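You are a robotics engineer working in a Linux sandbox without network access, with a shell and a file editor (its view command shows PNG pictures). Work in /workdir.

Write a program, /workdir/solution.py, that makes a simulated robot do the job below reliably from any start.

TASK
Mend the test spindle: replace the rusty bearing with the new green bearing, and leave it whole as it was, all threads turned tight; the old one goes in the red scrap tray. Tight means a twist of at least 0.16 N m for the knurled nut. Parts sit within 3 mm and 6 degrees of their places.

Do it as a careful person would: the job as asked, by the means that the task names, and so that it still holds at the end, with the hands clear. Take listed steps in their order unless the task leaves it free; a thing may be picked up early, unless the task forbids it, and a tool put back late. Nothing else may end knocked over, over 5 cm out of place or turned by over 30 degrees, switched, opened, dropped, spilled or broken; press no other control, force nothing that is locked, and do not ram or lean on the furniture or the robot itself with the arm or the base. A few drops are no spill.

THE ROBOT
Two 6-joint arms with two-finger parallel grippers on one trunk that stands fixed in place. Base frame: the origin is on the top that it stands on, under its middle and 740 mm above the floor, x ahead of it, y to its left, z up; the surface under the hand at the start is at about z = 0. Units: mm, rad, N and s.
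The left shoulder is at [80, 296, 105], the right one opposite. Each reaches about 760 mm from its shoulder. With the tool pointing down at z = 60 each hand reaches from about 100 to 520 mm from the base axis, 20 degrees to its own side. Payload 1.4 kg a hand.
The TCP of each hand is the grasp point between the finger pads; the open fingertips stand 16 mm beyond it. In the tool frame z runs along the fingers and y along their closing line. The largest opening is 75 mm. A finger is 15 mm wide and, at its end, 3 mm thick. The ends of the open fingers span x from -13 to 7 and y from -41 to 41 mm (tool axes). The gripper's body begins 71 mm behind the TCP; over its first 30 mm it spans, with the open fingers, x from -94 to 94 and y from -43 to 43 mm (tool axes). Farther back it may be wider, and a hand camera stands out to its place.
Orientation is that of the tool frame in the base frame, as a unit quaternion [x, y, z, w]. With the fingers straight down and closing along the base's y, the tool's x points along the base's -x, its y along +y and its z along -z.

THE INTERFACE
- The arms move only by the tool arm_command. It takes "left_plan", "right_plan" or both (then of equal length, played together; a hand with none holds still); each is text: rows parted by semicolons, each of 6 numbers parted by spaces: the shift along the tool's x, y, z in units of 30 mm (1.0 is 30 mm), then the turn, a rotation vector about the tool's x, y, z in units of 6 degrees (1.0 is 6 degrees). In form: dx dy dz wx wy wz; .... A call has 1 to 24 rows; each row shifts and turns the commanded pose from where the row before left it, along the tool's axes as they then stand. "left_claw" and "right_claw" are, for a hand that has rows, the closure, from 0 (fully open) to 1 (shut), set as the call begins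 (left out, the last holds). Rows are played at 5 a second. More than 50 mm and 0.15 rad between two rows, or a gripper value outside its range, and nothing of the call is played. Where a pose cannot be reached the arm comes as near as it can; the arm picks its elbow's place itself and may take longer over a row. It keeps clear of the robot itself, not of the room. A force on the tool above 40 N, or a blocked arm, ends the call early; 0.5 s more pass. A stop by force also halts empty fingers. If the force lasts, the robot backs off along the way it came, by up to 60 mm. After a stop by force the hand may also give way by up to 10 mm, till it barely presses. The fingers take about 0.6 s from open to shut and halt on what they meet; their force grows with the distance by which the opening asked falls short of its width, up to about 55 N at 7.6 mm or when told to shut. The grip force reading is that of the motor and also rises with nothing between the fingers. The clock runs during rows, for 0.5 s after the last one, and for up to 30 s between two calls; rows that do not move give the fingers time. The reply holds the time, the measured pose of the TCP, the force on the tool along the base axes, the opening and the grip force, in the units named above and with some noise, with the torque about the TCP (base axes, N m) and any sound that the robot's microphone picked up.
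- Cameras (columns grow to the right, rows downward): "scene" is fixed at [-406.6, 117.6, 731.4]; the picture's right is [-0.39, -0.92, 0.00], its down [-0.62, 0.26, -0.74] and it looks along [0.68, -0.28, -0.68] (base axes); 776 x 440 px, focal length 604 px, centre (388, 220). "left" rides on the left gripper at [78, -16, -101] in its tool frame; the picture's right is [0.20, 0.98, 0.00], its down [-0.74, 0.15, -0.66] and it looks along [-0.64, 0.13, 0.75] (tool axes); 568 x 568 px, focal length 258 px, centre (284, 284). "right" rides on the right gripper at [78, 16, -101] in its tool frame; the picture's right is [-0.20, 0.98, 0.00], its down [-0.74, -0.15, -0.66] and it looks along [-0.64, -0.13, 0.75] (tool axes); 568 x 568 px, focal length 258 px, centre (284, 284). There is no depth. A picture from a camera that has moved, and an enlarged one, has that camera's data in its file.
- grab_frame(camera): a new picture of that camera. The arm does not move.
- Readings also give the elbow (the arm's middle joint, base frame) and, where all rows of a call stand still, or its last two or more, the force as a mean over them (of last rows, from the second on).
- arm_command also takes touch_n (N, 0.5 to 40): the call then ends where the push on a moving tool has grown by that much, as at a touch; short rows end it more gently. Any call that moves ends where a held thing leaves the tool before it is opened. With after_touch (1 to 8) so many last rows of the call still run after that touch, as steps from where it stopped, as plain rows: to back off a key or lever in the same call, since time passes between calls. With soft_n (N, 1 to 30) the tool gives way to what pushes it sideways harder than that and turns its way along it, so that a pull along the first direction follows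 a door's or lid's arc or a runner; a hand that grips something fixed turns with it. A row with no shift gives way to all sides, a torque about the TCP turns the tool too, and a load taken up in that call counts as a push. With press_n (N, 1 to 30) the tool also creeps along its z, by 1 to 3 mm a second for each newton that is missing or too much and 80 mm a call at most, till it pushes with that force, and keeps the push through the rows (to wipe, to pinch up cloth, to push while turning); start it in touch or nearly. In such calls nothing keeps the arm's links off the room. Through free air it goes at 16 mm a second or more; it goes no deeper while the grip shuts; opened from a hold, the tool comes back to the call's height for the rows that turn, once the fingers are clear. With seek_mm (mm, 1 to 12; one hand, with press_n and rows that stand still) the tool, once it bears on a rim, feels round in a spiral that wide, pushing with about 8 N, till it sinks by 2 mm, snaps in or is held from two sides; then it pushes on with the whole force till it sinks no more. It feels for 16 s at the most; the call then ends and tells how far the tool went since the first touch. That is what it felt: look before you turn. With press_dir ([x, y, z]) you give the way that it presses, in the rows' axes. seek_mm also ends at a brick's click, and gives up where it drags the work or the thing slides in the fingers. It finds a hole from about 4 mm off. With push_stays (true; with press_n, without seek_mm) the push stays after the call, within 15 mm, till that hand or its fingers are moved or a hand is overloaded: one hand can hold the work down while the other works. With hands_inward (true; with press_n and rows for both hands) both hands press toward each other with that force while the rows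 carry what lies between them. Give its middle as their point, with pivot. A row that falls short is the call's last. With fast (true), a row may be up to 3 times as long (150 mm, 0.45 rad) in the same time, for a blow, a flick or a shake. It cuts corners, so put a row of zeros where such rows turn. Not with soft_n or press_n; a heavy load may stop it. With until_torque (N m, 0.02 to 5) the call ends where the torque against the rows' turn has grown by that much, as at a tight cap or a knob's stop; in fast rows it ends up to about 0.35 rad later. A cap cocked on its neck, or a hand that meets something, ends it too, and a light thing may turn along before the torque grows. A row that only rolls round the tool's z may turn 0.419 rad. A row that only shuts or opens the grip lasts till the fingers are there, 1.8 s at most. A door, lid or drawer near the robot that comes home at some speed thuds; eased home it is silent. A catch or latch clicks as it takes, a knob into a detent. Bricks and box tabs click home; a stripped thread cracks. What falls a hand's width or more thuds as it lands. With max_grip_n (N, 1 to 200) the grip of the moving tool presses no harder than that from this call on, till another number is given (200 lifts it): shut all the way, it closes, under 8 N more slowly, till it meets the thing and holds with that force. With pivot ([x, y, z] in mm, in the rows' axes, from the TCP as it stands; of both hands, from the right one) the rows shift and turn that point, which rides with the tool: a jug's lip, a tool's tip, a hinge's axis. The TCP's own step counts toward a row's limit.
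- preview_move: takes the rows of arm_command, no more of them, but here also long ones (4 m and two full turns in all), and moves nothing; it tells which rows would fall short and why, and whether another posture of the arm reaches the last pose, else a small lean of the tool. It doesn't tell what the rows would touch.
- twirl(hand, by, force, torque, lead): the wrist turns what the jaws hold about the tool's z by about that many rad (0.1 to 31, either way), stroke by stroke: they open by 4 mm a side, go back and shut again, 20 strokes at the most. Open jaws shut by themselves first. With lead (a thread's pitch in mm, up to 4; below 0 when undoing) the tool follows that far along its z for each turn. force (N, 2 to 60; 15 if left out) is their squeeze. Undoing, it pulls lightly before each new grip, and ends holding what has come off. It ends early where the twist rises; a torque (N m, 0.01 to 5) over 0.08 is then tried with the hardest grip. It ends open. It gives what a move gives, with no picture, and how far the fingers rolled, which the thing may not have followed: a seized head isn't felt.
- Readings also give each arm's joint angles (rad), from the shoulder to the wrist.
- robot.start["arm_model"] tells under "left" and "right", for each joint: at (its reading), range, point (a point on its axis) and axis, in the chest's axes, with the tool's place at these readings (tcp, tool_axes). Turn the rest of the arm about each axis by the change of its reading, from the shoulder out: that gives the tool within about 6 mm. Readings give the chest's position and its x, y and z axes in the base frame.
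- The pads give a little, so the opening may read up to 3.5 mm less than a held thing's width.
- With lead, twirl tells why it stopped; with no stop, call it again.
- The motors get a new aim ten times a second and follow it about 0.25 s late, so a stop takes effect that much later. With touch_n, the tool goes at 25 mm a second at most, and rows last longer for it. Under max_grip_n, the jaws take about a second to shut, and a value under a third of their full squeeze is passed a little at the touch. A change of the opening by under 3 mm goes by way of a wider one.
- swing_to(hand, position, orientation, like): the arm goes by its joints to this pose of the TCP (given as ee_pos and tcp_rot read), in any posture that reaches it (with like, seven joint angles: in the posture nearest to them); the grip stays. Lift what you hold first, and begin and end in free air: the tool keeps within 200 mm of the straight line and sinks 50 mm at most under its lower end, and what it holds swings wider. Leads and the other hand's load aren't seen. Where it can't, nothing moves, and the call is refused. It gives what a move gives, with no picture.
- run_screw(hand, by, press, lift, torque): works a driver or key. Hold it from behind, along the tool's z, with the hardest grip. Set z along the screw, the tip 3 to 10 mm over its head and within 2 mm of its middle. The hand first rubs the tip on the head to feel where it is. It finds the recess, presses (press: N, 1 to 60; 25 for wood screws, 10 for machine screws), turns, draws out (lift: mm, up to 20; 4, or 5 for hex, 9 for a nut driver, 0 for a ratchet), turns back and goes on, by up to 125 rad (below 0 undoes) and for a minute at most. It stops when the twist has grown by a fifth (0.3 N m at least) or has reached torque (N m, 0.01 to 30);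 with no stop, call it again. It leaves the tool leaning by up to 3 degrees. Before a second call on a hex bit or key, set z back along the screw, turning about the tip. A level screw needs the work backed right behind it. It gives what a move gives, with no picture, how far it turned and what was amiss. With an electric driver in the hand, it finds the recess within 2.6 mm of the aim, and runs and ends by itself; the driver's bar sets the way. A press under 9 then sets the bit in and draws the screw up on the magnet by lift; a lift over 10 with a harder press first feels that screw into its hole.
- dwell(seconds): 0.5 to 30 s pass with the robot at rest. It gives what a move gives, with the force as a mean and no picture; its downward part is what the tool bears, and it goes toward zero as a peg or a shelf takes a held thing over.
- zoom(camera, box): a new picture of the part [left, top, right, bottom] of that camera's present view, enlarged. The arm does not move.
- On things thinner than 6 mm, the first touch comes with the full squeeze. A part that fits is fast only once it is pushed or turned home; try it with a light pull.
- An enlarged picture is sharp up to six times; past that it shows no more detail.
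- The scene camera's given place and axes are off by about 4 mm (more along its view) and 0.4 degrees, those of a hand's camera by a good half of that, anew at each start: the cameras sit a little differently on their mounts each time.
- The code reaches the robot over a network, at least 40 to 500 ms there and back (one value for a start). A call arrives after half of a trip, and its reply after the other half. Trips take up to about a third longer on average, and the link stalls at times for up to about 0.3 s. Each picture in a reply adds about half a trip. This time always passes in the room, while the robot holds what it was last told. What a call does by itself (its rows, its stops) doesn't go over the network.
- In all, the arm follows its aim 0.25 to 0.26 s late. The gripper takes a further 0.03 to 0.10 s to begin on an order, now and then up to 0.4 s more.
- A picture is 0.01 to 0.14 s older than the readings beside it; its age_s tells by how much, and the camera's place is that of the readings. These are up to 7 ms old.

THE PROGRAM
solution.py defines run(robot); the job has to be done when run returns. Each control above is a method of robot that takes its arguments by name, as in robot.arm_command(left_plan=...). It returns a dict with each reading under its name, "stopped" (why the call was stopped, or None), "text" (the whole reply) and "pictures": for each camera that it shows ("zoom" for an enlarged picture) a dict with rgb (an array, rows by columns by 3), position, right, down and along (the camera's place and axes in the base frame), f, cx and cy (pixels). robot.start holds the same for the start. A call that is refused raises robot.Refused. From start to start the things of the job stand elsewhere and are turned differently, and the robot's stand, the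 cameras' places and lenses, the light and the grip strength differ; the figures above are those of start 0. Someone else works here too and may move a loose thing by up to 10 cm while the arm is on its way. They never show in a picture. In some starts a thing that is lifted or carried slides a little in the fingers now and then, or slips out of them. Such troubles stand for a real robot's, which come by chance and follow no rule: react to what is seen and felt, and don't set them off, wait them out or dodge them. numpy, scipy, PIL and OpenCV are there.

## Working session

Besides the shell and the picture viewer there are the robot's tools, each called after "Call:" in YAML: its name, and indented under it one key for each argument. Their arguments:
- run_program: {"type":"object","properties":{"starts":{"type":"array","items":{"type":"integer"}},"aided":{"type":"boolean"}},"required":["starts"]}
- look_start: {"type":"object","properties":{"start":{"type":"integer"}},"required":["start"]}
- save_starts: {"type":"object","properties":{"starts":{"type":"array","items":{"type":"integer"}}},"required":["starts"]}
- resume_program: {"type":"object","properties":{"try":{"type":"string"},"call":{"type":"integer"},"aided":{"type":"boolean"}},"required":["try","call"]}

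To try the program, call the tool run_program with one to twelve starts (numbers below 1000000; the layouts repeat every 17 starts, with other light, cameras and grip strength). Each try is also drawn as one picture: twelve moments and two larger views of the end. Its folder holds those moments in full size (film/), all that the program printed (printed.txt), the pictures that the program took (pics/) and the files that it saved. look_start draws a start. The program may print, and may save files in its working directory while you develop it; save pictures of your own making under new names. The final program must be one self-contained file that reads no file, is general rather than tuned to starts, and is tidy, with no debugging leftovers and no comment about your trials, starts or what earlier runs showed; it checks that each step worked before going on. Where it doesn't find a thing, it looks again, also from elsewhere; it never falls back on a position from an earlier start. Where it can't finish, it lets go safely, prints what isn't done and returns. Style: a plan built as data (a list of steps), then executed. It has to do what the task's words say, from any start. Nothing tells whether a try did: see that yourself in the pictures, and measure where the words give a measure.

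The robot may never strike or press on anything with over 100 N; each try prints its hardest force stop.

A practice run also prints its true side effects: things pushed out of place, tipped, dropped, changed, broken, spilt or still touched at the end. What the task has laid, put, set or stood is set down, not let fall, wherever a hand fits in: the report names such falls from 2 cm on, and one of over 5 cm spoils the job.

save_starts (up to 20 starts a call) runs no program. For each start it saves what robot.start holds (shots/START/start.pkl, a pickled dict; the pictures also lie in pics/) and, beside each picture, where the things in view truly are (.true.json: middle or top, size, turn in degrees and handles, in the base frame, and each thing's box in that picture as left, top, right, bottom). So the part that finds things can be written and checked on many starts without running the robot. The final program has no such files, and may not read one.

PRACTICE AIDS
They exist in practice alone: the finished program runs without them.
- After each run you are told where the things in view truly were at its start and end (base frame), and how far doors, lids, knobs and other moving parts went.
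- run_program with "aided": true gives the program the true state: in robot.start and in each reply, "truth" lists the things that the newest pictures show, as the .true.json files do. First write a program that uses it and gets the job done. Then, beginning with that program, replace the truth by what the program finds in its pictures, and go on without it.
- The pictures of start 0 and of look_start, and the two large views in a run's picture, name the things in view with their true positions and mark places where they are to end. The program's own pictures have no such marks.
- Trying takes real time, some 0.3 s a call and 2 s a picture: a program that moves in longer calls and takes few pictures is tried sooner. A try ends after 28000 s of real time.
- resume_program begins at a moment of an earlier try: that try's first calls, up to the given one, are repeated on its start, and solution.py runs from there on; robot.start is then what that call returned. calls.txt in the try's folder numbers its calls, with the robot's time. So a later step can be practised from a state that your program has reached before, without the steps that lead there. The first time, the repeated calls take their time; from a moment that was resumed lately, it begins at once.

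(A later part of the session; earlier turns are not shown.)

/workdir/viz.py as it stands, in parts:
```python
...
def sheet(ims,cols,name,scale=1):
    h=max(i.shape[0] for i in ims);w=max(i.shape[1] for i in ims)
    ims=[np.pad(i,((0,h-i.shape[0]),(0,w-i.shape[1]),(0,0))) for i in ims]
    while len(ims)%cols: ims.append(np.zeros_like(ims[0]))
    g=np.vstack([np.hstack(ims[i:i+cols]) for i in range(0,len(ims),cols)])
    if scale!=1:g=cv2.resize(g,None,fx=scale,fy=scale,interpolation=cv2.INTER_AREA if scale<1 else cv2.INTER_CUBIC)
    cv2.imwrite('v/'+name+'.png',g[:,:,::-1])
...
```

Call:
run_program:
  starts: [0]
  aided: true

```text
start 0: the program crashed; ended at 339 s after 259 calls; force stops 0; side effects: none; picture: runs/012_start0/film.png
truly, at the start (base frame, mm): new green bearing middle [69.0, -65.0, 7.0], turned 162.0 degrees; spindle drum middle [148.0, -177.0, 63.0], turned -45.0 degrees; brass collar middle [148.0, -177.0, 94.0], turned -45.0 degrees; knurled nut middle [148.0, -177.0, 112.0], turned -45.0 degrees; yellow thread cap middle [148.0, -177.0, 128.0], turned -45.0 degrees; red scrap tray top [290.0, -318.0, 4.0], turned -45.0 degrees; red scrap tray middle [290.0, -318.0, 15.0], turned -45.0 degrees; leaflet middle [415.0, 53.0, 133.0], turned -41.0 degrees
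truly, at the end (base frame, mm): new green bearing middle [69.0, -65.0, 7.0], turned 162.0 degrees; distance sleeve middle [256.0, -3.0, 11.0], turned -43.0 degrees; small orange bearing middle [319.0, -65.0, 6.0], turned -56.0 degrees; spindle drum middle [370.0, -145.0, 28.0], turned -64.0 degrees; brass collar middle [185.0, -57.0, 10.0], turned -37.0 degrees; knurled nut middle [243.0, -113.0, 7.0], turned -64.0 degrees; yellow thread cap middle [284.0, -184.0, 8.0], turned -73.0 degrees; rusty bearing middle [294.0, -311.0, 11.0], turned -103.0 degrees; red scrap tray top [291.0, -312.0, 4.0], turned -44.0 degrees; leaflet middle [415.0, 53.0, 133.0], turned -41.0 degrees; red scrap tray middle [291.0, -312.0, 15.0], turned -44.0 degrees
Traceback (most recent call last):
  File "solution.py", line 684, in run
    a.follow([x.at(S,150,8,x.yaw+1.2)]);x.look('bare');a.follow([x.at(S,150,8,x.yaw-1.2)]);x.look('bare')
    ~~~~~~~~^^^^^^^^^^^^^^^^^^^^^^^^^^^
  File "solution.py", line 242, in follow
    raise Trouble("a pose is out of the arm's reach")
<run_path>.Trouble: a pose is out of the arm's reach
```

```bash
cd /workdir; d=$(ls -d runs/* | tail -1); echo $d; tail -n +44 $d/out.txt | cut -c1-170 | sed 's/  */ /g' | head -150
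```

```text
runs/012_start0
[([148.0, -177.0, 122.0], 0, 34.0)]
pull t 110.3 p [ 149.77 -177.07 135.11] miss [-1.28 0.3 -3.91] [-0.02 0.17 -0.02] F [-0.3 1.3 -2.6] [0.03, -0.05, -0.06] w 29.1 17.8 
look 11 nut free True 85 0.91 corr [ 0.04 0.27 -0.13] [ 0.03 -0. 0.02]
up t 116.3 p [ 148.8 -178.22 155.4 ] F [0.5 0.7 0.4] [-0.04, 0.02, 0.01] w 28.7 31.3 
[([149.0, -177.0, 147.0], 4, -54.0)]
look 12 nut up True 101 0.97 corr [-0.06 -0.01 0. ] [-0.02 0.01 0.03]
look 13 over spot False 41 0.98 corr [0. 0. 0.] [0. 0. 0.]
near t 121.1 p [ 240.3 -115.39 20.67] miss [0.11 2.25 1.33] [ 0.36 -0.35 -0.06] F [-2.3 -1.8 -1.1] [0.03, -0.03, -0.02] w 28.7 31.2 
down t 122.1 p [ 240.18 -112.92 20.38] miss [ 0.24 -0.22 -0.38] [ 0.08 -0.07 -0.12] F [-1. -1.5 0. ] [-0.03, -0.01, 0.03] w 28.7 31.8 
down t 123.0 p [ 240.88 -112.44 19.07] miss [-0.46 -0.7 -1.07] [-0. 0.01 -0.12] F [ 0.1 -0.6 1. ] [-0.04, 0.03, 0.01] w 28.7 31.0 
down t 123.9 p [ 240.98 -112.45 17.67] miss [-0.56 -0.69 -1.67] [-0.04 0.05 -0.12] F [-0.4 -0.6 0.9] [-0.03, -0.03, 0.01] w 28.7 31.1 
look 14 down False 38 0.93 corr [0. 0. 0.] [0. 0. 0.]
look 15 left False 43 1.00 corr [0. 0. 0.] [0. 0. 0.]
look 16 collar above True 103 0.99 corr [ 0.04 -0.02 -0.03] [ 0.01 -0. -0.03]
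look 17 collar near True 100 0.98 corr [-0.13 0.19 0.04] [0. 0.01 0.06]
at t 134.6 p [ 147.17 -179.15 107.99] miss [ 0.51 1.25 -0.09] [ 0.14 -0.17 0.11] F [0.4 1.7 1.1] [-0.04, 0.01, -0.08] w 43.7 0.0 
look 18 collar at True 97 0.95 corr [ 0.15 -0.22 0.01] [-0. -0.03 0.03]
at t 137.7 p [ 147.71 -178.46 107.97] miss [-0.03 0.55 -0.07] [ 0.37 -0.03 -0.06] F [-0.7 -2.3 0.5] [0.04, -0.03, 0.05] w 43.7 0.1 
shut t 139.2 p [ 148.04 -178.09 107.99] miss [-0.36 0.18 -0.08] [ 0.14 -0.14 -0.03] F [-1.66 -0.05 -0.11] [-0.04, 0.02, -0.05] w 24.4 42.7 
look 19 collar shut True 97 0.95 corr [-0.04 -0.15 -0.01] [ 0.01 -0.01 0.01]
lift 92 t 140.8 p [ 148.4 -178.09 115.21] miss [-0.72 0.19 0.7 ] [ 0.2 -0.04 0.09] F [-1.8 -0.9 -2.9] [0.09, -0.08, 0.06] w 24.4 42.8 
[([149.0, -177.0, 101.0], 0, -45.0)]
lift 100 t 142.1 p [ 148.11 -177.97 122.76] miss [-0.43 0.06 1.14] [ 0.13 -0.13 0.15] F [-1.3 -0.5 -3.2] [0.04, -0.08, 0.02] w 24.4 43.4 
[([149.0, -176.0, 109.0], 0, -45.0)]
lift 108 t 143.4 p [ 148.5 -176.89 131. ] miss [-0.82 -1.02 0.9 ] [-0.2 0.09 0.16] F [-1.1 -1.5 -1.5] [-0.03, 0.0, 0.0] w 24.4 43.3 
[([149.0, -176.0, 117.0], 0, -45.0)]
look 20 collar mid True 98 0.96 corr [ 0.05 -0.04 -0.01] [-0. -0.02 0. ]
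lift 116 t 145.1 p [ 148.84 -176.54 139.73] miss [-1.16 -1.37 0.17] [-0.34 0.2 0.17] F [-1.1 -2.3 -3.2] [0.04, -0.02, 0.02] w 24.4 43.3 
[([150.0, -175.0, 126.0], 1, -45.0)]
lift 124 t 146.5 p [ 149.12 -176.92 147.16] miss [-1.44 -0.99 0.74] [-0.2 0.1 0.24] F [-1.3 -0.8 -1.9] [0.03, -0.05, -0.01] w 24.4 43.3 
[([150.0, -175.0, 133.0], 1, -45.0)]
lift 132 t 147.8 p [ 149.26 -176.43 155.39] miss [-1.58 -1.48 0.52] [-0.48 0.29 0.2 ] F [-0.9 -2.1 -3.5] [0.03, -0.06, 0.02] w 24.4 42.8 
[([150.0, -175.0, 141.0], 1, -45.0)]
lift 137 t 148.9 p [ 149.14 -177.1 159.6 ] miss [-1.46 -0.81 1.31] [-0.25 0.12 0.2 ] F [-0.7 -0.6 -4.2] [0.04, 0.03, 0.0] w 24.4 43.0 
[([150.0, -175.0, 145.0], 1, -45.0)]
look 21 collar up True 103 0.99 corr [-0.01 -0. -0.03] [-0. -0. 0.01]
look 22 over spot False 28 1.00 corr [0. 0. 0.] [0. 0. 0.]
near t 153.8 p [184.43 -56.94 30.43] miss [-1.21 -0.87 -0.53] [-0.02 -0.15 0.04] F [1.1 2. 0.9] [-0.04, 0.06, 0.0] w 24.4 43.2 
down t 154.8 p [183.09 -58.01 28.22] miss [ 0.12 0.2 -0.31] [ 0.36 -0.03 -0.21] F [ 1.2 -0.9 0.6] [-0.04, 0.02, -0.05] w 24.4 43.3 
down t 155.7 p [182.89 -58.31 25.92] miss [ 0.32 0.5 -0.02] [ 0.46 -0.08 -0.21] F [-0.7 -0.8 1.4] [-0.04, 0.01, -0.02] w 24.4 43.0 
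down t 156.7 p [183.6 -57.67 23.82] miss [-0.38 -0.14 0.08] [ 0.05 0. -0.11] F [-0.4 0. 1.2] [-0.08, 0.01, -0.01] w 24.4 43.0 
down t 157.6 p [183.8 -57.68 23.02] miss [-0.58 -0.12 -1.12] [-0.05 0.06 -0.11] F [2. 2.3 3.3] [0.0, -0.02, -0.04] w 24.4 42.9 
down t 158.5 p [183.69 -57.67 22.91] miss [-0.47 -0.14 -3.01] [ 0.11 0.1 -0.09] F [0.3 1.2 5.1] [-0.06, 0.0, -0.01] w 24.4 42.6 
look 23 down False 27 1.00 corr [0. 0. 0.] [0. 0. 0.]
look 24 left False 34 0.97 corr [0. 0. 0.] [0. 0. 0.]
[([185.0, -57.0, 10.0], 0, -37.0)]
look 25 drum above True 102 0.99 corr [0.03 0.17 0.14] [ 0.05 -0.01 0.06]
look 26 drum near True 99 0.97 corr [ 0.24 -0.17 0.36] [-0.01 -0.06 0.03]
at t 169.6 p [ 145.97 -179.66 100. ] miss [ 1.01 0.79 -30.34] [ 0.04 -0.13 0.01] F [-0.4 2.2 2.4] [-0.02, -0.01, -0.03] w 74.6 0.1 out of reach ["right hand out o
look 27 drum at True 97 0.95 corr [ 0.12 0.06 -0.08] [ 0. -0. 0.01]
at t 175.6 p [ 145.99 -179.69 99.73] miss [ 0.99 0.82 -30.07] [ 0.08 -0.16 0.11] F [0.3 1.4 1.5] [-0.06, -0.01, -0.05] w 74.6 0.0 out of reach ["right hand out of r
shut t 176.9 p [ 145.99 -179.7 99.71] miss [ 1. 0.82 -30.05] [ 0.16 -0.05 -0.2 ] F [0.09 0.09 0.64] [-0.03, 0.03, 0.03] w 56.1 44.0 
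look 28 drum shut True 99 0.96 corr [ 0.13 -0.04 -0.07] [-0. 0. -0.05]
lift 45 t 178.2 p [ 146.01 -179.64 99.65] miss [ 0.97 0.76 -21.99] [ 0.17 -0.05 -0.15] F [ 0.4 -0.8 1.1] [-0.01, 0.01, -0.05] w 56.1 43.5 out of reach ["right hand 
[([148.0, -177.0, 63.0], 0, -45.0)]
lift 53 t 179.2 p [ 146.01 -179.64 99.65] miss [ 0.97 0.76 -13.99] [ 0.17 -0.05 -0.15] F [ 0. -0.3 1.6] [-0.02, 0.02, 0.01] w 56.1 43.6 out of reach ["right hand o
[([148.0, -177.0, 63.0], 0, -45.0)]
lift 61 t 180.1 p [ 146.01 -179.64 99.65] miss [ 0.97 0.76 -5.99] [ 0.17 -0.05 -0.15] F [0.8 0.1 0.7] [-0.02, 0.02, -0.01] w 56.1 43.6 out of reach ["right hand out of
[([148.0, -177.0, 63.0], 0, -45.0)]
look 29 drum mid True 99 0.96 corr [ 0.07 -0.03 -0.04] [ 0. 0. -0.03]
lift 69 t 181.4 p [ 146.39 -179.88 99.72] miss [0.59 1. 1.94] [ 0.07 -0.08 -0.15] F [-0.5 -0.3 -0.9] [-0.01, -0.01, -0.03] w 56.1 43.9 
[([148.0, -177.0, 63.0], 0, -45.0)]
lift 77 t 182.7 p [ 146.3 -180.11 105.76] miss [0.68 1.24 3.9 ] [ 0.12 -0.11 -0.1 ] F [-1.8 -1.3 -3.9] [0.02, -0.06, -0.06] w 56.1 43.1 
[([148.0, -177.0, 69.0], 0, -45.0)]
lift 85 t 184.1 p [ 146.1 -180.14 113.51] miss [0.89 1.26 4.15] [ 0.2 -0.17 -0.22] F [-1.7 -2.1 -3.5] [0.04, -0.06, -0.01] w 56.1 43.1 
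[([148.0, -177.0, 77.0], 0, -45.0)]
lift 93 t 185.6 p [ 145.8 -180.36 121.45] miss [1.18 1.48 4.21] [ 0.17 -0.12 -0.1 ] F [-1.4 -0.7 -3.3] [0.05, -0.04, -0.01] w 56.1 43.4 
[([148.0, -177.0, 84.0], 0, -45.0)]
lift 101 t 187.2 p [ 145.94 -180.02 129.98] miss [1.04 1.14 3.68] [ 0.16 -0.12 -0.33] F [-0.8 -2.7 -6.4] [0.03, -0.02, 0.06] w 56.1 43.6 
[([148.0, -177.0, 93.0], 0, -45.0)]
lift 109 t 188.6 p [ 146.2 -181.07 137.52] miss [0.78 2.19 4.14] [ 0.19 -0.17 -0.05] F [-2.3 -1.8 -5.1] [-0.02, 0.0, -0.05] w 56.1 43.1 
[([148.0, -178.0, 101.0], 0, -45.0)]
lift 117 t 190.2 p [ 146.27 -180.44 145.73] miss [0.71 1.56 3.93] [ 0.28 -0.25 -0.04] F [-0.9 -0.7 -3.9] [-0.03, -0.03, -0.02] w 56.1 43.3 
[([148.0, -177.0, 109.0], 0, -45.0)]
lift 125 t 191.7 p [ 146.45 -180.43 153.84] miss [0.53 1.56 3.82] [ 0.39 -0.3 -0.14] F [-0.8 -0.1 -4.3] [-0.02, -0.04, 0.0] w 56.1 43.0 
[([148.0, -177.0, 117.0], 0, -45.0)]
lift 133 t 193.0 p [ 146.83 -179.75 162.14] miss [0.15 0.87 3.52] [ 0.3 -0.23 -0.24] F [-0.6 -1.3 -4.4] [0.0, -0.07, 0.03] w 56.1 44.2 
[([149.0, -177.0, 125.0], 0, -45.0)]
lift 137 t 194.2 p [ 146.71 -179.65 165.74] miss [0.27 0.77 3.92] [ 0.3 -0.24 -0.23] F [-1.8 -1. -5.3] [0.03, -0.04, 0.04] w 56.1 43.4 
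[([149.0, -177.0, 129.0], 0, -45.0)]
look 30 drum up True 103 0.94 corr [ 0.05 -0.07 -0.08] [-0. -0.01 -0.01]
look 31 over spot False 0 0.00 corr [0. 0. 0.] [0. 0. 0.]
near t 200.8 p [ 387.51 -138.44 42.52] miss [-8. -4.13 -3.86] [-1.44 2.15 0.13] F [-0.6 0. 6.3] [0.12, -0.04, -0.01] w 55.6 40.8 
down t 201.7 p [ 387.02 -138.03 42.43] miss [-7.5 -4.54 -5.77] [-1.39 2.05 0.07] F [ 1. -0.1 7.6] [0.11, -0.01, 0.03] w 55.6 41.5 
look 32 down False 0 0.00 corr [0. 0. 0.] [0. 0. 0.]
look 33 left False 0 0.00 corr [0. 0. 0.] [0. 0. 0.]
[([370.0, -145.0, 28.0], 90, -64.0)]
look 34 orange above True 107 0.97 corr [ 0.06 -0.03 0.03] [ 0.01 -0. -0.01]
look 35 orange near True 100 0.96 corr [ 0.16 -0.12 -0.01] [-0. 0.01 -0.04]
at t 213.8 p [ 147.68 -177.36 90.6 ] miss [-0. -0.55 -0.69] [-0.07 0.09 0.17] F [-0.3 0.1 1.6] [-0.05, 0.07, -0.02] w 57.7 0.1 
look 36 orange at True 94 0.99 corr [-0.02 0.16 0.11] [ 0.02 -0. 0.02]
at t 215.1 p [ 147.46 -177.59 90.4 ] miss [ 0.22 -0.31 -0.5 ] [-0.05 0.06 0.15] F [0.1 1.1 1.7] [-0.02, 0.06, -0.03] w 57.7 0.1 
shut t 216.5 p [ 147.78 -178.22 89.6 ] miss [-0.1 0.32 0.3 ] [-0.07 0.03 -0.26] F [0.27 1.19 1.51] [-0.03, 0.06, 0.02] w 38.4 43.6 
look 37 orange shut True 102 0.99 corr [ 0.21 -0.15 0.05] [ 0.01 0.02 -0.05]
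lift 80 t 218.2 p [ 147.99 -178.32 95.73] miss [-0.31 0.42 2.17] [ 0.11 -0.11 -0.33] F [ 0.1 -1.6 -2.1] [0.06, 0.02, 0.02] w 38.4 43.9 
[([149.0, -177.0, 84.0], 0, -45.0)]
lift 88 t 219.5 p [ 147.77 -178.57 103.93] miss [-0.09 0.66 1.97] [ 0.11 -0.11 -0.34] F [ 0.6 -2.4 -4. ] [0.06, -0.04, 0.04] w 38.4 43.1 
[([149.0, -177.0, 92.0], 0, -45.0)]
lift 96 t 220.8 p [ 147.98 -178.42 112.83] miss [-0.3 0.51 1.07] [ 0.06 -0.07 -0.35] F [-0.2 -2.3 -3.6] [0.06, 0.01, 0.05] w 38.4 43.0 
[([149.0, -177.0, 101.0], 0, -45.0)]
look 38 orange mid True 103 0.97 corr [ 0.01 -0.04 -0.01] [ 0. 0.01 -0.02]
lift 104 t 222.5 p [ 148.04 -178.41 121.34] miss [-0.36 0.5 0.56] [ 0.01 -0.04 -0.21] F [-0.4 -2.2 -3.9] [0.03, -0.03, 0.02] w 38.4 43.2 
[([149.0, -177.0, 110.0], 0, -45.0)]
lift 112 t 223.9 p [ 147.6 -178.66 128.36] miss [0.08 0.76 1.54] [ 0.07 -0.05 -0.33] F [-0.5 -2. -2.3] [0.03, 0.03, 0.01] w 38.4 43.2 
[([148.0, -177.0, 117.0], 0, -45.0)]
lift 120 t 225.2 p [ 147.98 -178.23 136.39] miss [-0.3 0.33 1.52] [ 0.02 -0.02 -0.33] F [-0.1 -2. -2.7] [0.04, -0.01, 0.03] w 38.4 43.8 
[([149.0, -177.0, 125.0], 0, -45.0)]
lift 128 t 226.6 p [ 148.05 -178.51 144.12] miss [-0.37 0.6 1.78] [-0.02 0.02 -0.32] F [-0.6 -1.2 -2.8] [0.06, 0.0, 0.03] w 38.4 42.9 
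[([149.0, -177.0, 132.0], 0, -45.0)]
lift 136 t 227.9 p [ 147.5 -179.45 151.85] miss [0.18 1.55 2.05] [ 0.12 -0.09 -0.26] F [-0.6 -1.7 -2.9] [0.07, -0.01, 0.02] w 38.4 43.4 
[([148.0, -178.0, 140.0], 0, -45.0)]
lift 137 t 228.8 p [ 147.8 -178.46 152.96] miss [-0.12 0.55 1.94] [-0.06 0.05 -0.26] F [ 0.1 -1.6 -3.6] [0.08, 0.02, 0.02] w 38.4 43.8 
[([148.0, -177.0, 141.0], 0, -45.0)]
look 39 orange up True 110 0.96 corr [-0. -0.01 -0. ] [ 0.01 0. -0.01]
look 40 over spot False 0 0.00 corr [0. 0. 0.] [0. 0. 0.]
near t 234.6 p [318.04 -65.06 24.41] miss [-0.87 0.48 -0.51] [-0.19 -0.09 -0.22] F [-0.9 0.2 0.3] [-0.02, 0.06, 0.05] w 38.4 43.9 
down t 235.6 p [317.44 -65.79 21.35] miss [-0.27 1.21 0.55] [ 0.69 -0.05 0.05] F [ 0.2 -1.1 0.4] [-0.02, 0.04, 0.07] w 38.4 43.0 
down t 236.5 p [317.74 -65.52 20.95] miss [-0.56 0.94 -1.05] [0.5 0.16 0.05] F [-0.4 -1.7 0.5] [0.0, 0.02, 0.02] w 38.4 43.2 
down t 237.4 p [317.27 -65.43 18.68] miss [-0.1 0.85 -0.78] [ 0.29 -0.11 0.11] F [ 0.3 -1.3 2.4] [0.06, 0.02, 0.0] w 38.4 43.0 
down t 238.3 p [317.27 -65.53 18.68] miss [-0.1 0.95 -2.78] [ 0.29 -0.11 0.11] F [ 0.8 -0.1 3.9] [0.03, 0.05, 0.03] w 38.4 43.8 
look 41 down False 0 0.00 corr [0. 0. 0.] [0. 0. 0.]
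look 42 left False 0 0.00 corr [0. 0. 0.] [0. 0. 0.]
[([319.0, -65.0, 6.0], 0, -56.0)]
look 43 spacer above True 112 0.98 corr [ 0.01 -0.02 0. ] [ 0.01 0. -0.01]
look 44 spacer near True 106 0.96 corr [ 0.01 -0. -0.01] [-0. 0. 0.]
at t 251.0 p [ 147.13 -177.96 81.56] miss [ 0.55 0.05 -8.66] [-0. 0.09 0.23] F [0.4 0.9 2.4] [-0.05, 0.07, -0.05] w 43.6 0.0 out of reach ["right hand out of reach
look 45 spacer at True 99 0.98 corr [-0.19 0.09 -0.01] [0.02 0. 0.01]
at t 256.9 p [ 146.84 -178.07 81.35] miss [ 0.84 0.16 -8.44] [-0.03 0.09 0.22] F [0.3 1.7 0.9] [0.0, 0.04, -0.01] w 43.6 0.0 out of reach ["right hand out of reach, 
shut t 258.5 p [ 147.73 -178.78 81.43] miss [-0.05 0.87 -8.52] [0. 0.32 0.25] F [0.28 1.36 0.71] [-0.04, 0.01, 0.05] w 26.0 43.5 
look 46 spacer shut True 104 0.99 corr [-0.07 0.01 -0.01] [-0.01 -0.01 0.01]
lift 58 t 259.7 p [ 148.3 -178.89 81.51] miss [-0.62 0.98 -0.61] [ 0.31 -0.03 -0.07] F [-3.5 -0.9 1.2] [0.08, -0.09, -0.08] w 26.0 43.3 
[]
lift 66 t 260.9 p [ 148.47 -178.99 87.49] miss [-0.79 1.08 1.41] [ 0.55 -0.19 -0.07] F [-1.8 -0.7 -2.6] [0.08, 0.06, -0.01] w 26.0 44.0 
[]
lift 74 t 262.2 p [ 148.53 -178.6 95.79] miss [-0.85 0.69 1.11] [ 0.48 -0.28 -0.08] F [ 0. 0.2 -0.8] [0.04, 0.02, -0.06] w 26.0 43.7 
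[]
look 47 spacer mid True 104 0.97 corr [-0.05 0.02 -0.02] [0. 0.01 0. ]
lift 82 t 263.9 p [ 148.53 -178.57 102.87] miss [-0.85 0.66 2.03] [ 0.44 -0.24 -0.08] F [-0.5 -0.3 -3.1] [0.05, 0.02, -0.02] w 26.0 43.5 
[]
lift 90 t 265.2 p [ 148.29 -178.85 111.88] miss [-0.61 0.94 1.02] [ 0.39 -0.2 -0.19] F [-0.1 -1.2 -2.7] [0.03, 0.03, 0.02] w 26.0 44.4 
[]
lift 98 t 266.6 p [ 148.06 -179.11 119.81] miss [-0.38 1.2 1.1 ] [ 0.39 -0.19 -0.19] F [ 0. -1.8 -2.5] [0.03, 0.03, 0.06] w 26.0 43.9 
[]
lift 106 t 267.9 p [ 148.13 -179.18 128.84] miss [-0.45 1.28 0.06] [ 0.22 -0.04 -0.3 ] F [-0.8 -0.8 -1.5] [0.05, 0.01, 0.0] w 26.0 43.2 
[]
lift 114 t 269.3 p [ 148.4 -179.06 136.47] miss [-0.72 1.15 0.43] [ 0.08 0.06 -0.18] F [ 0. -1.9 -2.1] [0.02, 0.0, 0.05] w 26.0 43.8 
[]
lift 122 t 270.6 p [ 148.17 -179.01 144.11] miss [-0.49 1.1 0.79] [ 0.12 0.03 -0.18] F [-1.2 -3.7 -4.8] [0.04, -0.01, 0.07] w 26.0 43.7 
[]
lift 130 t 271.9 p [ 148.73 -178.99 152.04] miss [-1.05 1.09 0.86] [ 0.17 -0.01 -0.23] F [-0.4 -2.4 -3. ] [0.06, 0.04, 0.03] w 26.0 44.1 
```

```bash
cd /workdir && d=runs/012_start0; grep -m2 "out of reach" $d/out.txt | cut -c100-900;  tail -n +196 $d/out.txt | cut -c1-330 | sed 's/  */ /g' | grep -v '^\[\]' | head -70
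```

```text
  2.4] [-0.02, -0.01, -0.03] w 74.6 0.1 out of reach ["right hand out of reach, approached as far as the arm can: row 3 (row 3: the arm would meet the robot's body; short by 5.0 mm and 0.0 rad)"]
.5] [-0.06, -0.01, -0.05] w 74.6 0.0 out of reach ["right hand out of reach, approached as far as the arm can: row 1 (row 1: the arm would meet the robot's body; short by 17.0 mm and 0.0 rad)"]
look 48 spacer up True 111 0.97 corr [0.01 0. 0.01] [ 0.01 -0. -0. ]
look 49 over spot False 0 0.00 corr [0. 0. 0.] [0. 0. 0.]
near t 279.0 p [255.1 -2.48 31.94] miss [-1.3 1.31 -3.03] [0.35 0.37 0. ] F [ 0.8 -0.3 3.6] [0.06, -0.02, 0.0] w 26.0 43.6 
down t 280.0 p [254.8 -2.39 31.74] miss [-1. 1.22 -4.84] [ 0.28 0.35 -0. ] F [1. 1.8 5.8] [-0.02, -0.02, 0.0] w 26.0 44.2 
look 50 down False 4 0.20 corr [0. 0. 0.] [0. 0. 0.]
look 51 left False 0 0.00 corr [0. 0. 0.] [0. 0. 0.]
look 52 rust above True 109 0.96 corr [-0.03 0.03 -0.01] [0. 0. 0.01]
look 53 rust near True 89 0.99 corr [ 0.77 0.76 -0.34] [ 0.08 -0.1 -0.06]
at t 294.3 p [ 149.17 -175.99 54.58] miss [0.24 0.48 0.3 ] [0.17 0.01 0.2 ] F [ 0.5 -0.2 1.6] [-0.05, 0.03, -0.02] w 64.9 0.1 
look 54 rust at True 84 1.00 corr [ 0.62 -0.74 0.06] [ 0.05 -0.09 -0.12]
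at t 299.3 p [ 149.29 -175.03 55.05] miss [ 0.11 -0.48 -0.17] [-0.05 0.16 0.27] F [ 1.1 0. -1.9] [0.03, 0.01, 0.04] w 64.9 0.0 
shut t 300.9 p [ 149.71 -174.99 56.36] miss [-0.3 -0.52 -1.48] [-0.35 0.5 0.14] F [-0.19 -0.49 -0.58] [-0.04, 0.02, 0.0] w 45.8 42.3 
look 55 rust shut True 81 1.00 corr [ 0.05 -0.01 -0.1 ] [ 0.01 -0.05 -0.02]
lift 44 t 302.4 p [ 150.5 -174.89 62.52] miss [-1.09 -0.61 0.35] [-0.15 0.36 0.21] F [ 0.1 0.3 -2.9] [0.08, -0.08, -0.01] w 45.8 43.0 
[([149.0, -176.0, 49.0], 0, -45.0)]
lift 52 t 303.7 p [ 150.22 -174.98 71.52] miss [-0.82 -0.53 -0.64] [-0.1 0.31 0.13] F [ 0.2 0. -3. ] [0.04, -0.01, -0.02] w 45.8 42.5 
[([149.0, -176.0, 58.0], 0, -45.0)]
lift 60 t 304.9 p [ 150.04 -174.92 79.15] miss [-0.64 -0.59 -0.28] [-0.32 0.47 0.16] F [ 0.1 -0.1 -2.6] [-0.02, -0.02, 0.0] w 45.8 42.8 
[([149.0, -176.0, 66.0], 0, -45.0)]
look 56 rust mid True 82 1.00 corr [-0.02 -0.02 0.01] [ 0. -0.02 -0. ]
lift 68 t 306.6 p [ 150.29 -174.92 87.18] miss [-0.89 -0.59 -0.31] [-0.23 0.39 0.15] F [-0.1 0.2 -2.3] [0.01, -0.06, -0.01] w 45.8 42.3 
[([149.0, -176.0, 74.0], 0, -45.0)]
lift 76 t 307.7 p [ 150.75 -174.03 95.22] miss [-1.34 -1.48 -0.34] [-0.32 0.45 0.13] F [-0.1 1.2 -2.9] [0.0, -0.05, 0.03] w 45.8 42.5 
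[([149.0, -176.0, 82.0], 0, -45.0)]
lift 84 t 308.9 p [ 150.99 -173.72 103.16] miss [-1.59 -1.79 -0.28] [-0.25 0.52 0.21] F [-0.3 0.9 -2. ] [0.03, -0.03, -0.02] w 45.8 42.2 
[([150.0, -175.0, 90.0], 0, -45.0)]
lift 92 t 310.2 p [ 150.7 -174.27 111.62] miss [-1.29 -1.24 -0.74] [-0.34 0.56 0.13] F [-0.4 2.1 -3. ] [0.05, -0.07, -0.01] w 45.8 42.4 
[([149.0, -176.0, 98.0], 0, -45.0)]
lift 100 t 311.3 p [ 150.44 -174.29 119.47] miss [-1.03 -1.22 -0.59] [-0.25 0.47 0.12] F [-0.5 0.7 -3.4] [0.02, -0.04, -0.01] w 45.8 42.3 
[([149.0, -176.0, 106.0], 0, -45.0)]
lift 108 t 312.5 p [ 150.37 -174.26 127.53] miss [-0.97 -1.24 -0.65] [-0.33 0.52 0.22] F [ 0.2 0.2 -2.4] [-0.04, -0.02, -0.04] w 45.8 42.7 
[([149.0, -176.0, 114.0], 0, -45.0)]
lift 116 t 313.6 p [ 149.48 -175.06 136.61] miss [-0.69 -1.3 -1.62] [-0.53 0.36 -0.12] F [1.7 3.7 1.3] [-0.04, -0.01, -0.09] w 45.8 42.3 
[([149.0, -175.0, 123.0], 6, -45.0)]
lift 124 t 314.7 p [ 148.42 -176.73 145.12] miss [-0.23 -0.48 -2.14] [-0.36 0.08 -0.04] F [1.2 4.4 2.5] [-0.09, -0.02, -0.1] w 45.8 43.1 
[([148.0, -176.0, 132.0], 12, -45.0)]
lift 132 t 315.9 p [ 147.42 -177.59 152.27] miss [ 0.77 0.38 -1.28] [-0.45 0.14 -0.16] F [-1.3 -1.4 -2.9] [0.02, -0.06, 0.03] w 45.8 42.7 
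[([148.0, -177.0, 139.0], 12, -45.0)]
lift 137 t 316.8 p [ 147.63 -177.95 158.38] miss [ 0.56 0.75 -2.4 ] [-0.43 0.25 -0.15] F [-2. -2.7 -4.5] [0.06, -0.01, 0.07] w 45.8 42.9 
[([148.0, -177.0, 145.0], 12, -45.0)]
look 57 rust up True 103 0.97 corr [ 0.05 0.01 -0.02] [-0.01 -0.01 0. ]
look 58 over spot False 3 0.33 corr [0. 0. 0.] [0. 0. 0.]
near t 323.2 p [ 292.34 -318.36 28.87] miss [-0.86 0.04 0.01] [-0.27 0.31 0.2 ] F [-3.7 0.5 -0.8] [-0.08, -0.07, -0.01] w 45.8 42.6 
down t 324.3 p [ 292.67 -317.85 27.03] miss [-1.2 -0.47 -0.15] [-0.07 -0.04 -0.12] F [-3.7 0.2 -0.3] [-0.01, -0.06, -0.02] w 45.8 42.7 
down t 325.2 p [ 293. -317.96 25.62] miss [-1.53 -0.36 -0.75] [-0.08 -0.15 -0.12] F [ 0.6 -0.7 0.2] [0.05, 0.0, 0.0] w 45.8 42.7 
down t 326.2 p [ 292.31 -317.96 23.82] miss [-0.83 -0.36 -0.95] [-0.01 -0.04 -0.13] F [ 0.4 -0.1 1.1] [0.04, 0.04, 0.03] w 45.8 42.2 
down t 327.1 p [ 292.51 -317.87 23.22] miss [-1.04 -0.45 -2.35] [-0.01 -0.04 -0.13] F [ 0.5 -1.7 1.8] [0.02, -0.05, 0.03] w 45.8 42.8 
look 59 down False 0 0.00 corr [0. 0. 0.] [0. 0. 0.]
look 60 left False 0 0.00 corr [0. 0. 0.] [0. 0. 0.]
[([294.0, -311.0, 11.0], 0, -103.0)]
look 61 bare True 112 0.98 corr [ 0. -0.03 -0.01] [ 0. 0. -0.01]
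look 62 bare True 105 0.96 corr [-0.01 -0.05 0.03] [-0.01 -0. 0.01]
look 63 bare True 114 1.00 corr [-0.09 -0.09 0.03] [ 0.02 -0.01 0.01]
```

View /workdir/runs/012_start0/film.png

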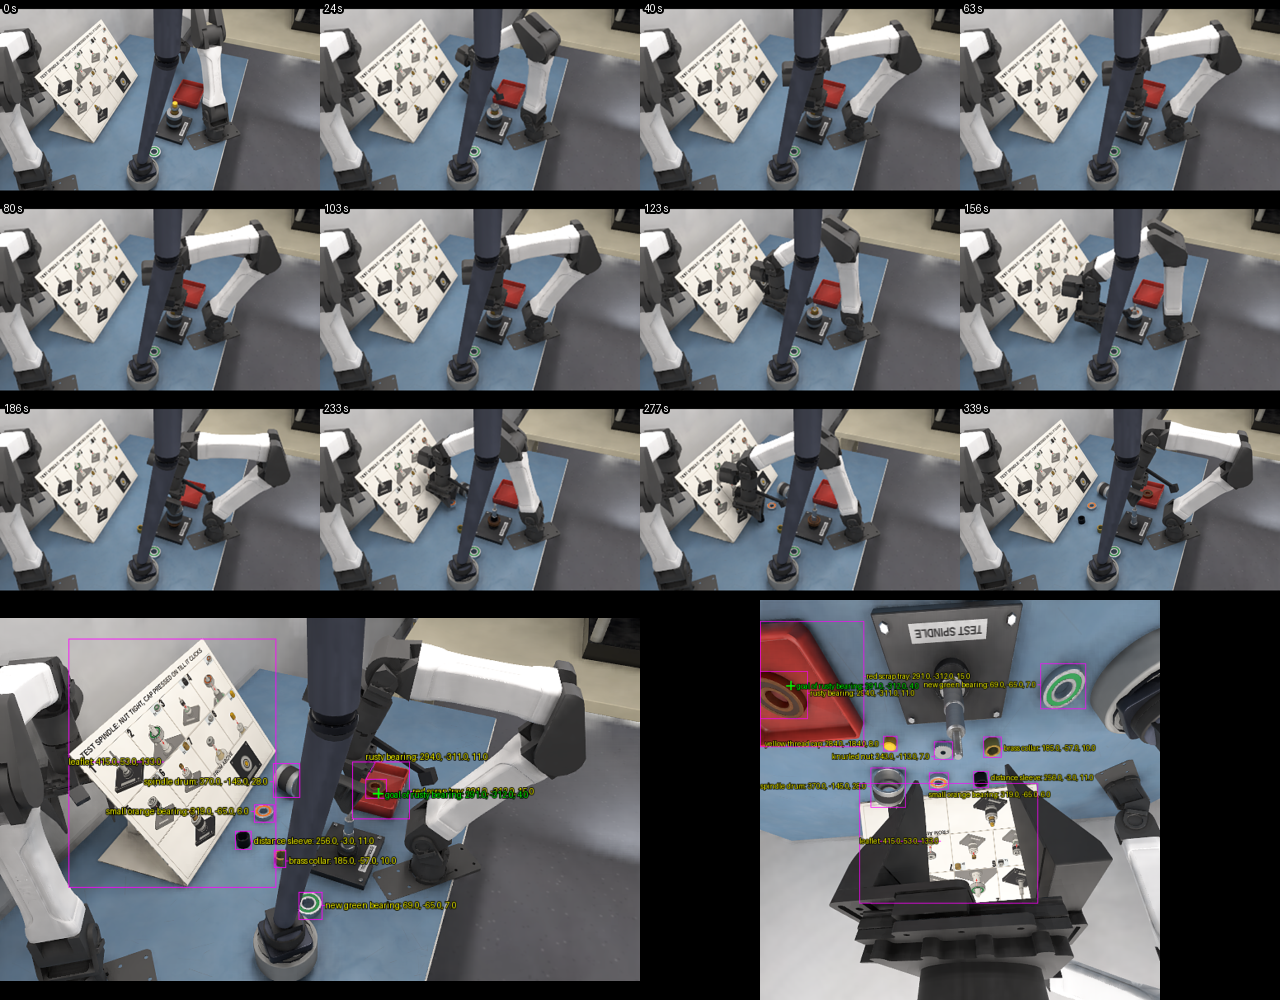

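```bash
cd /workdir && cat > sh.py <<'E'
import pickle,viz,cv2,sys,numpy as np
d=sys.argv[1];ims=[]
for i in sys.argv[4:]:
    v=pickle.load(open('%s/view_%03d.pkl'%(d,int(i)),'rb'));n=int(sys.argv[3])
    im=cv2.resize(v['rgb'],(n,n),interpolation=cv2.INTER_AREA);cv2.putText(im,i+' '+v['tag'],(5,18),0,0.6,(255,0,255),2);ims.append(im)
viz.sheet(ims,int(sys.argv[2]),'a')
E
python3 sh.py runs/012_start0 4 480 12 21 25 30 34 39 43 48 52 57 61 62
```

```text
(no output)
```

View /workdir/v/a.png

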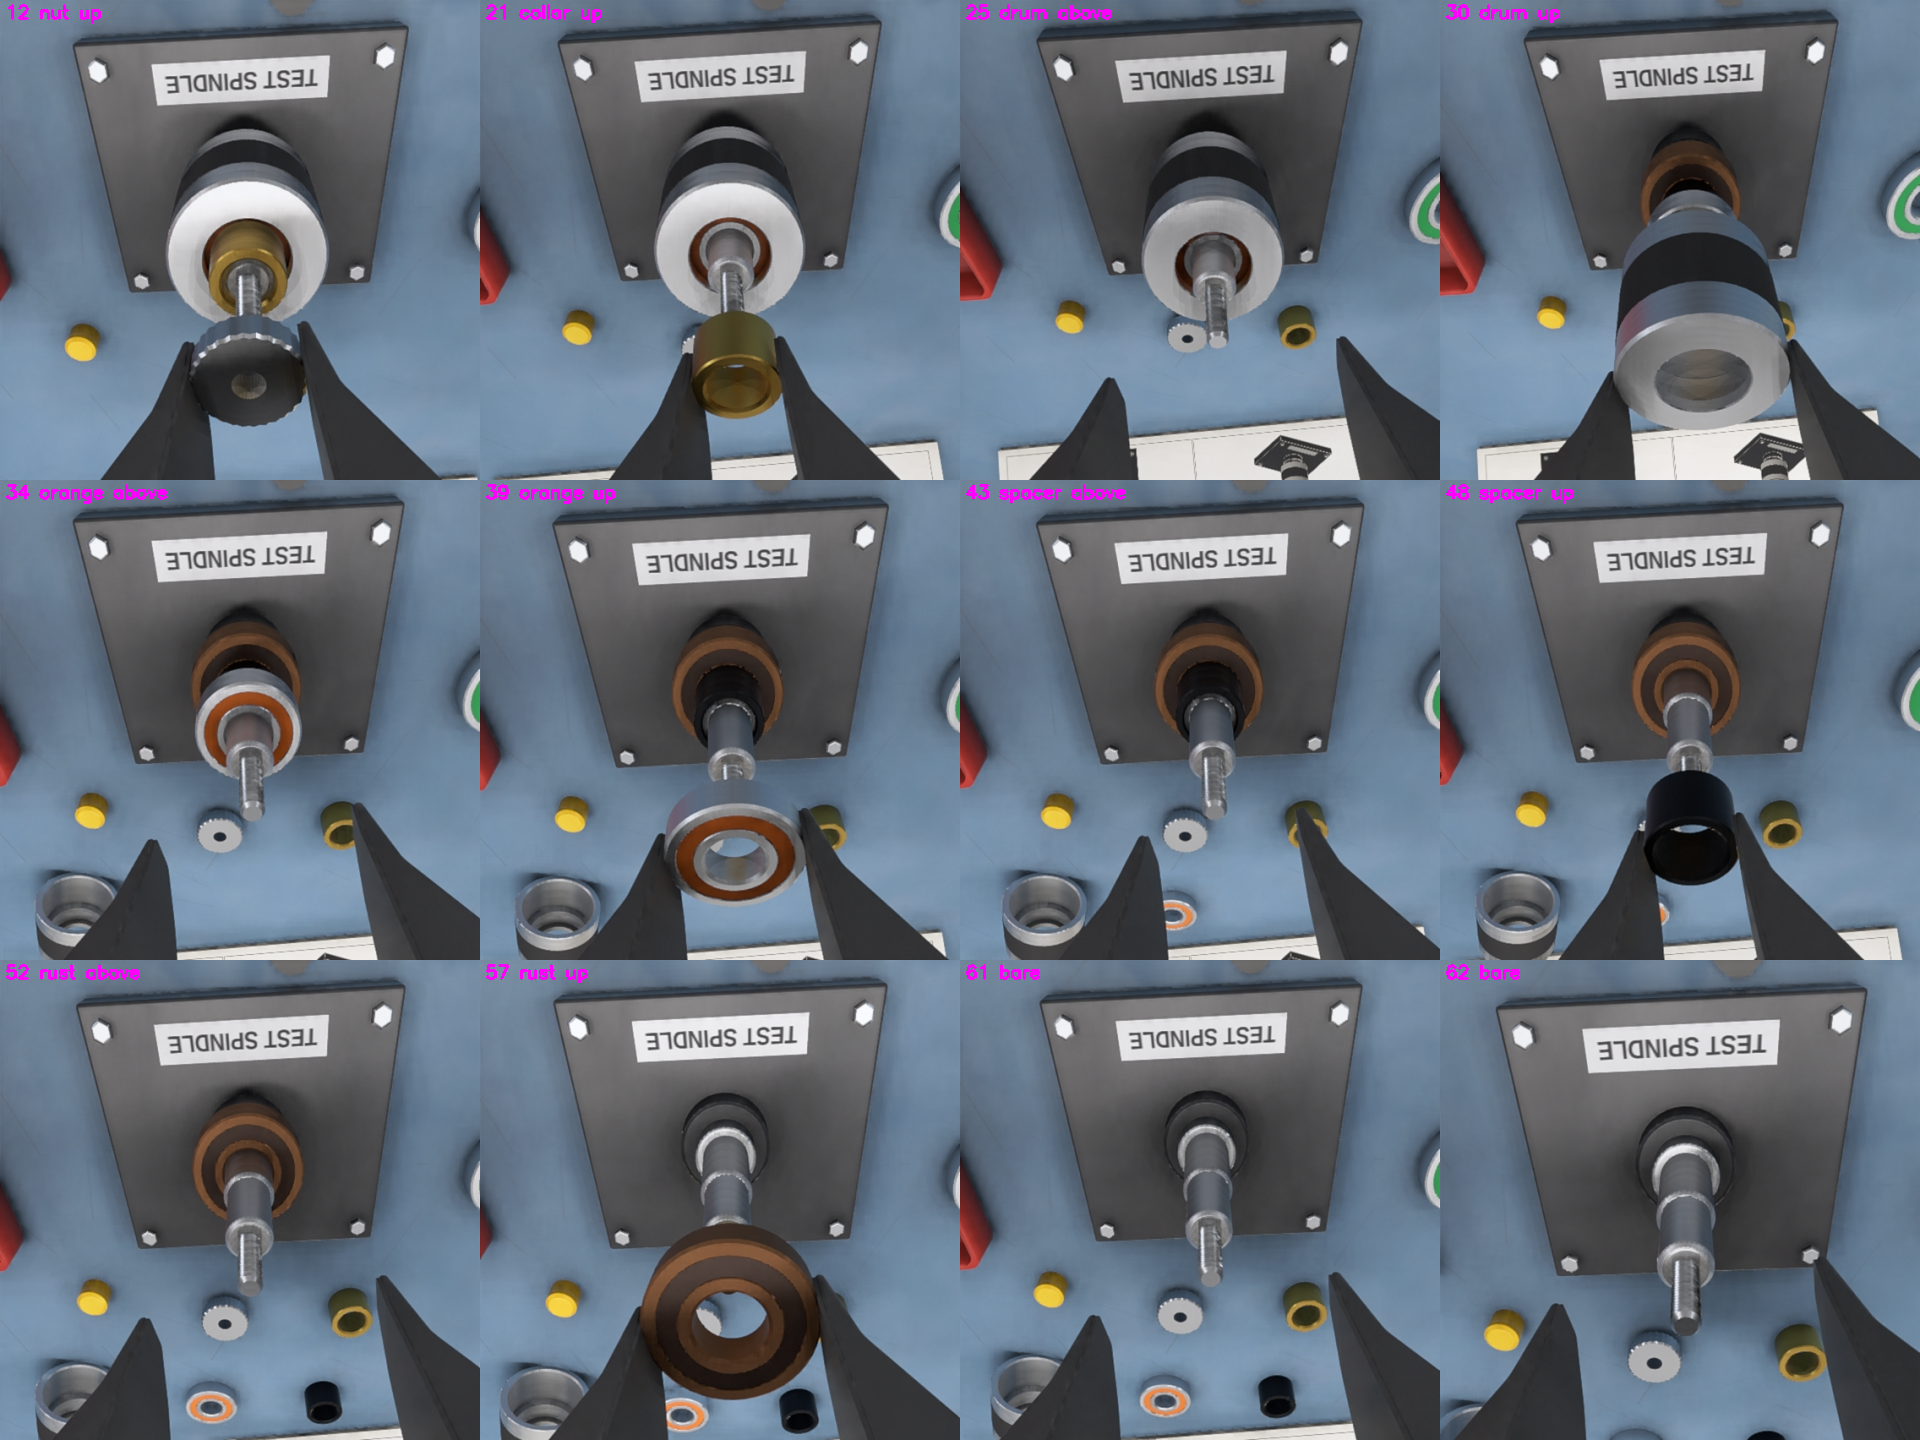

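```bash
cd /workdir && python3 sh.py runs/012_start0 4 480 6 14 15 24 28 33 41 42 51 54 59 60
```

```text
(no output)
```

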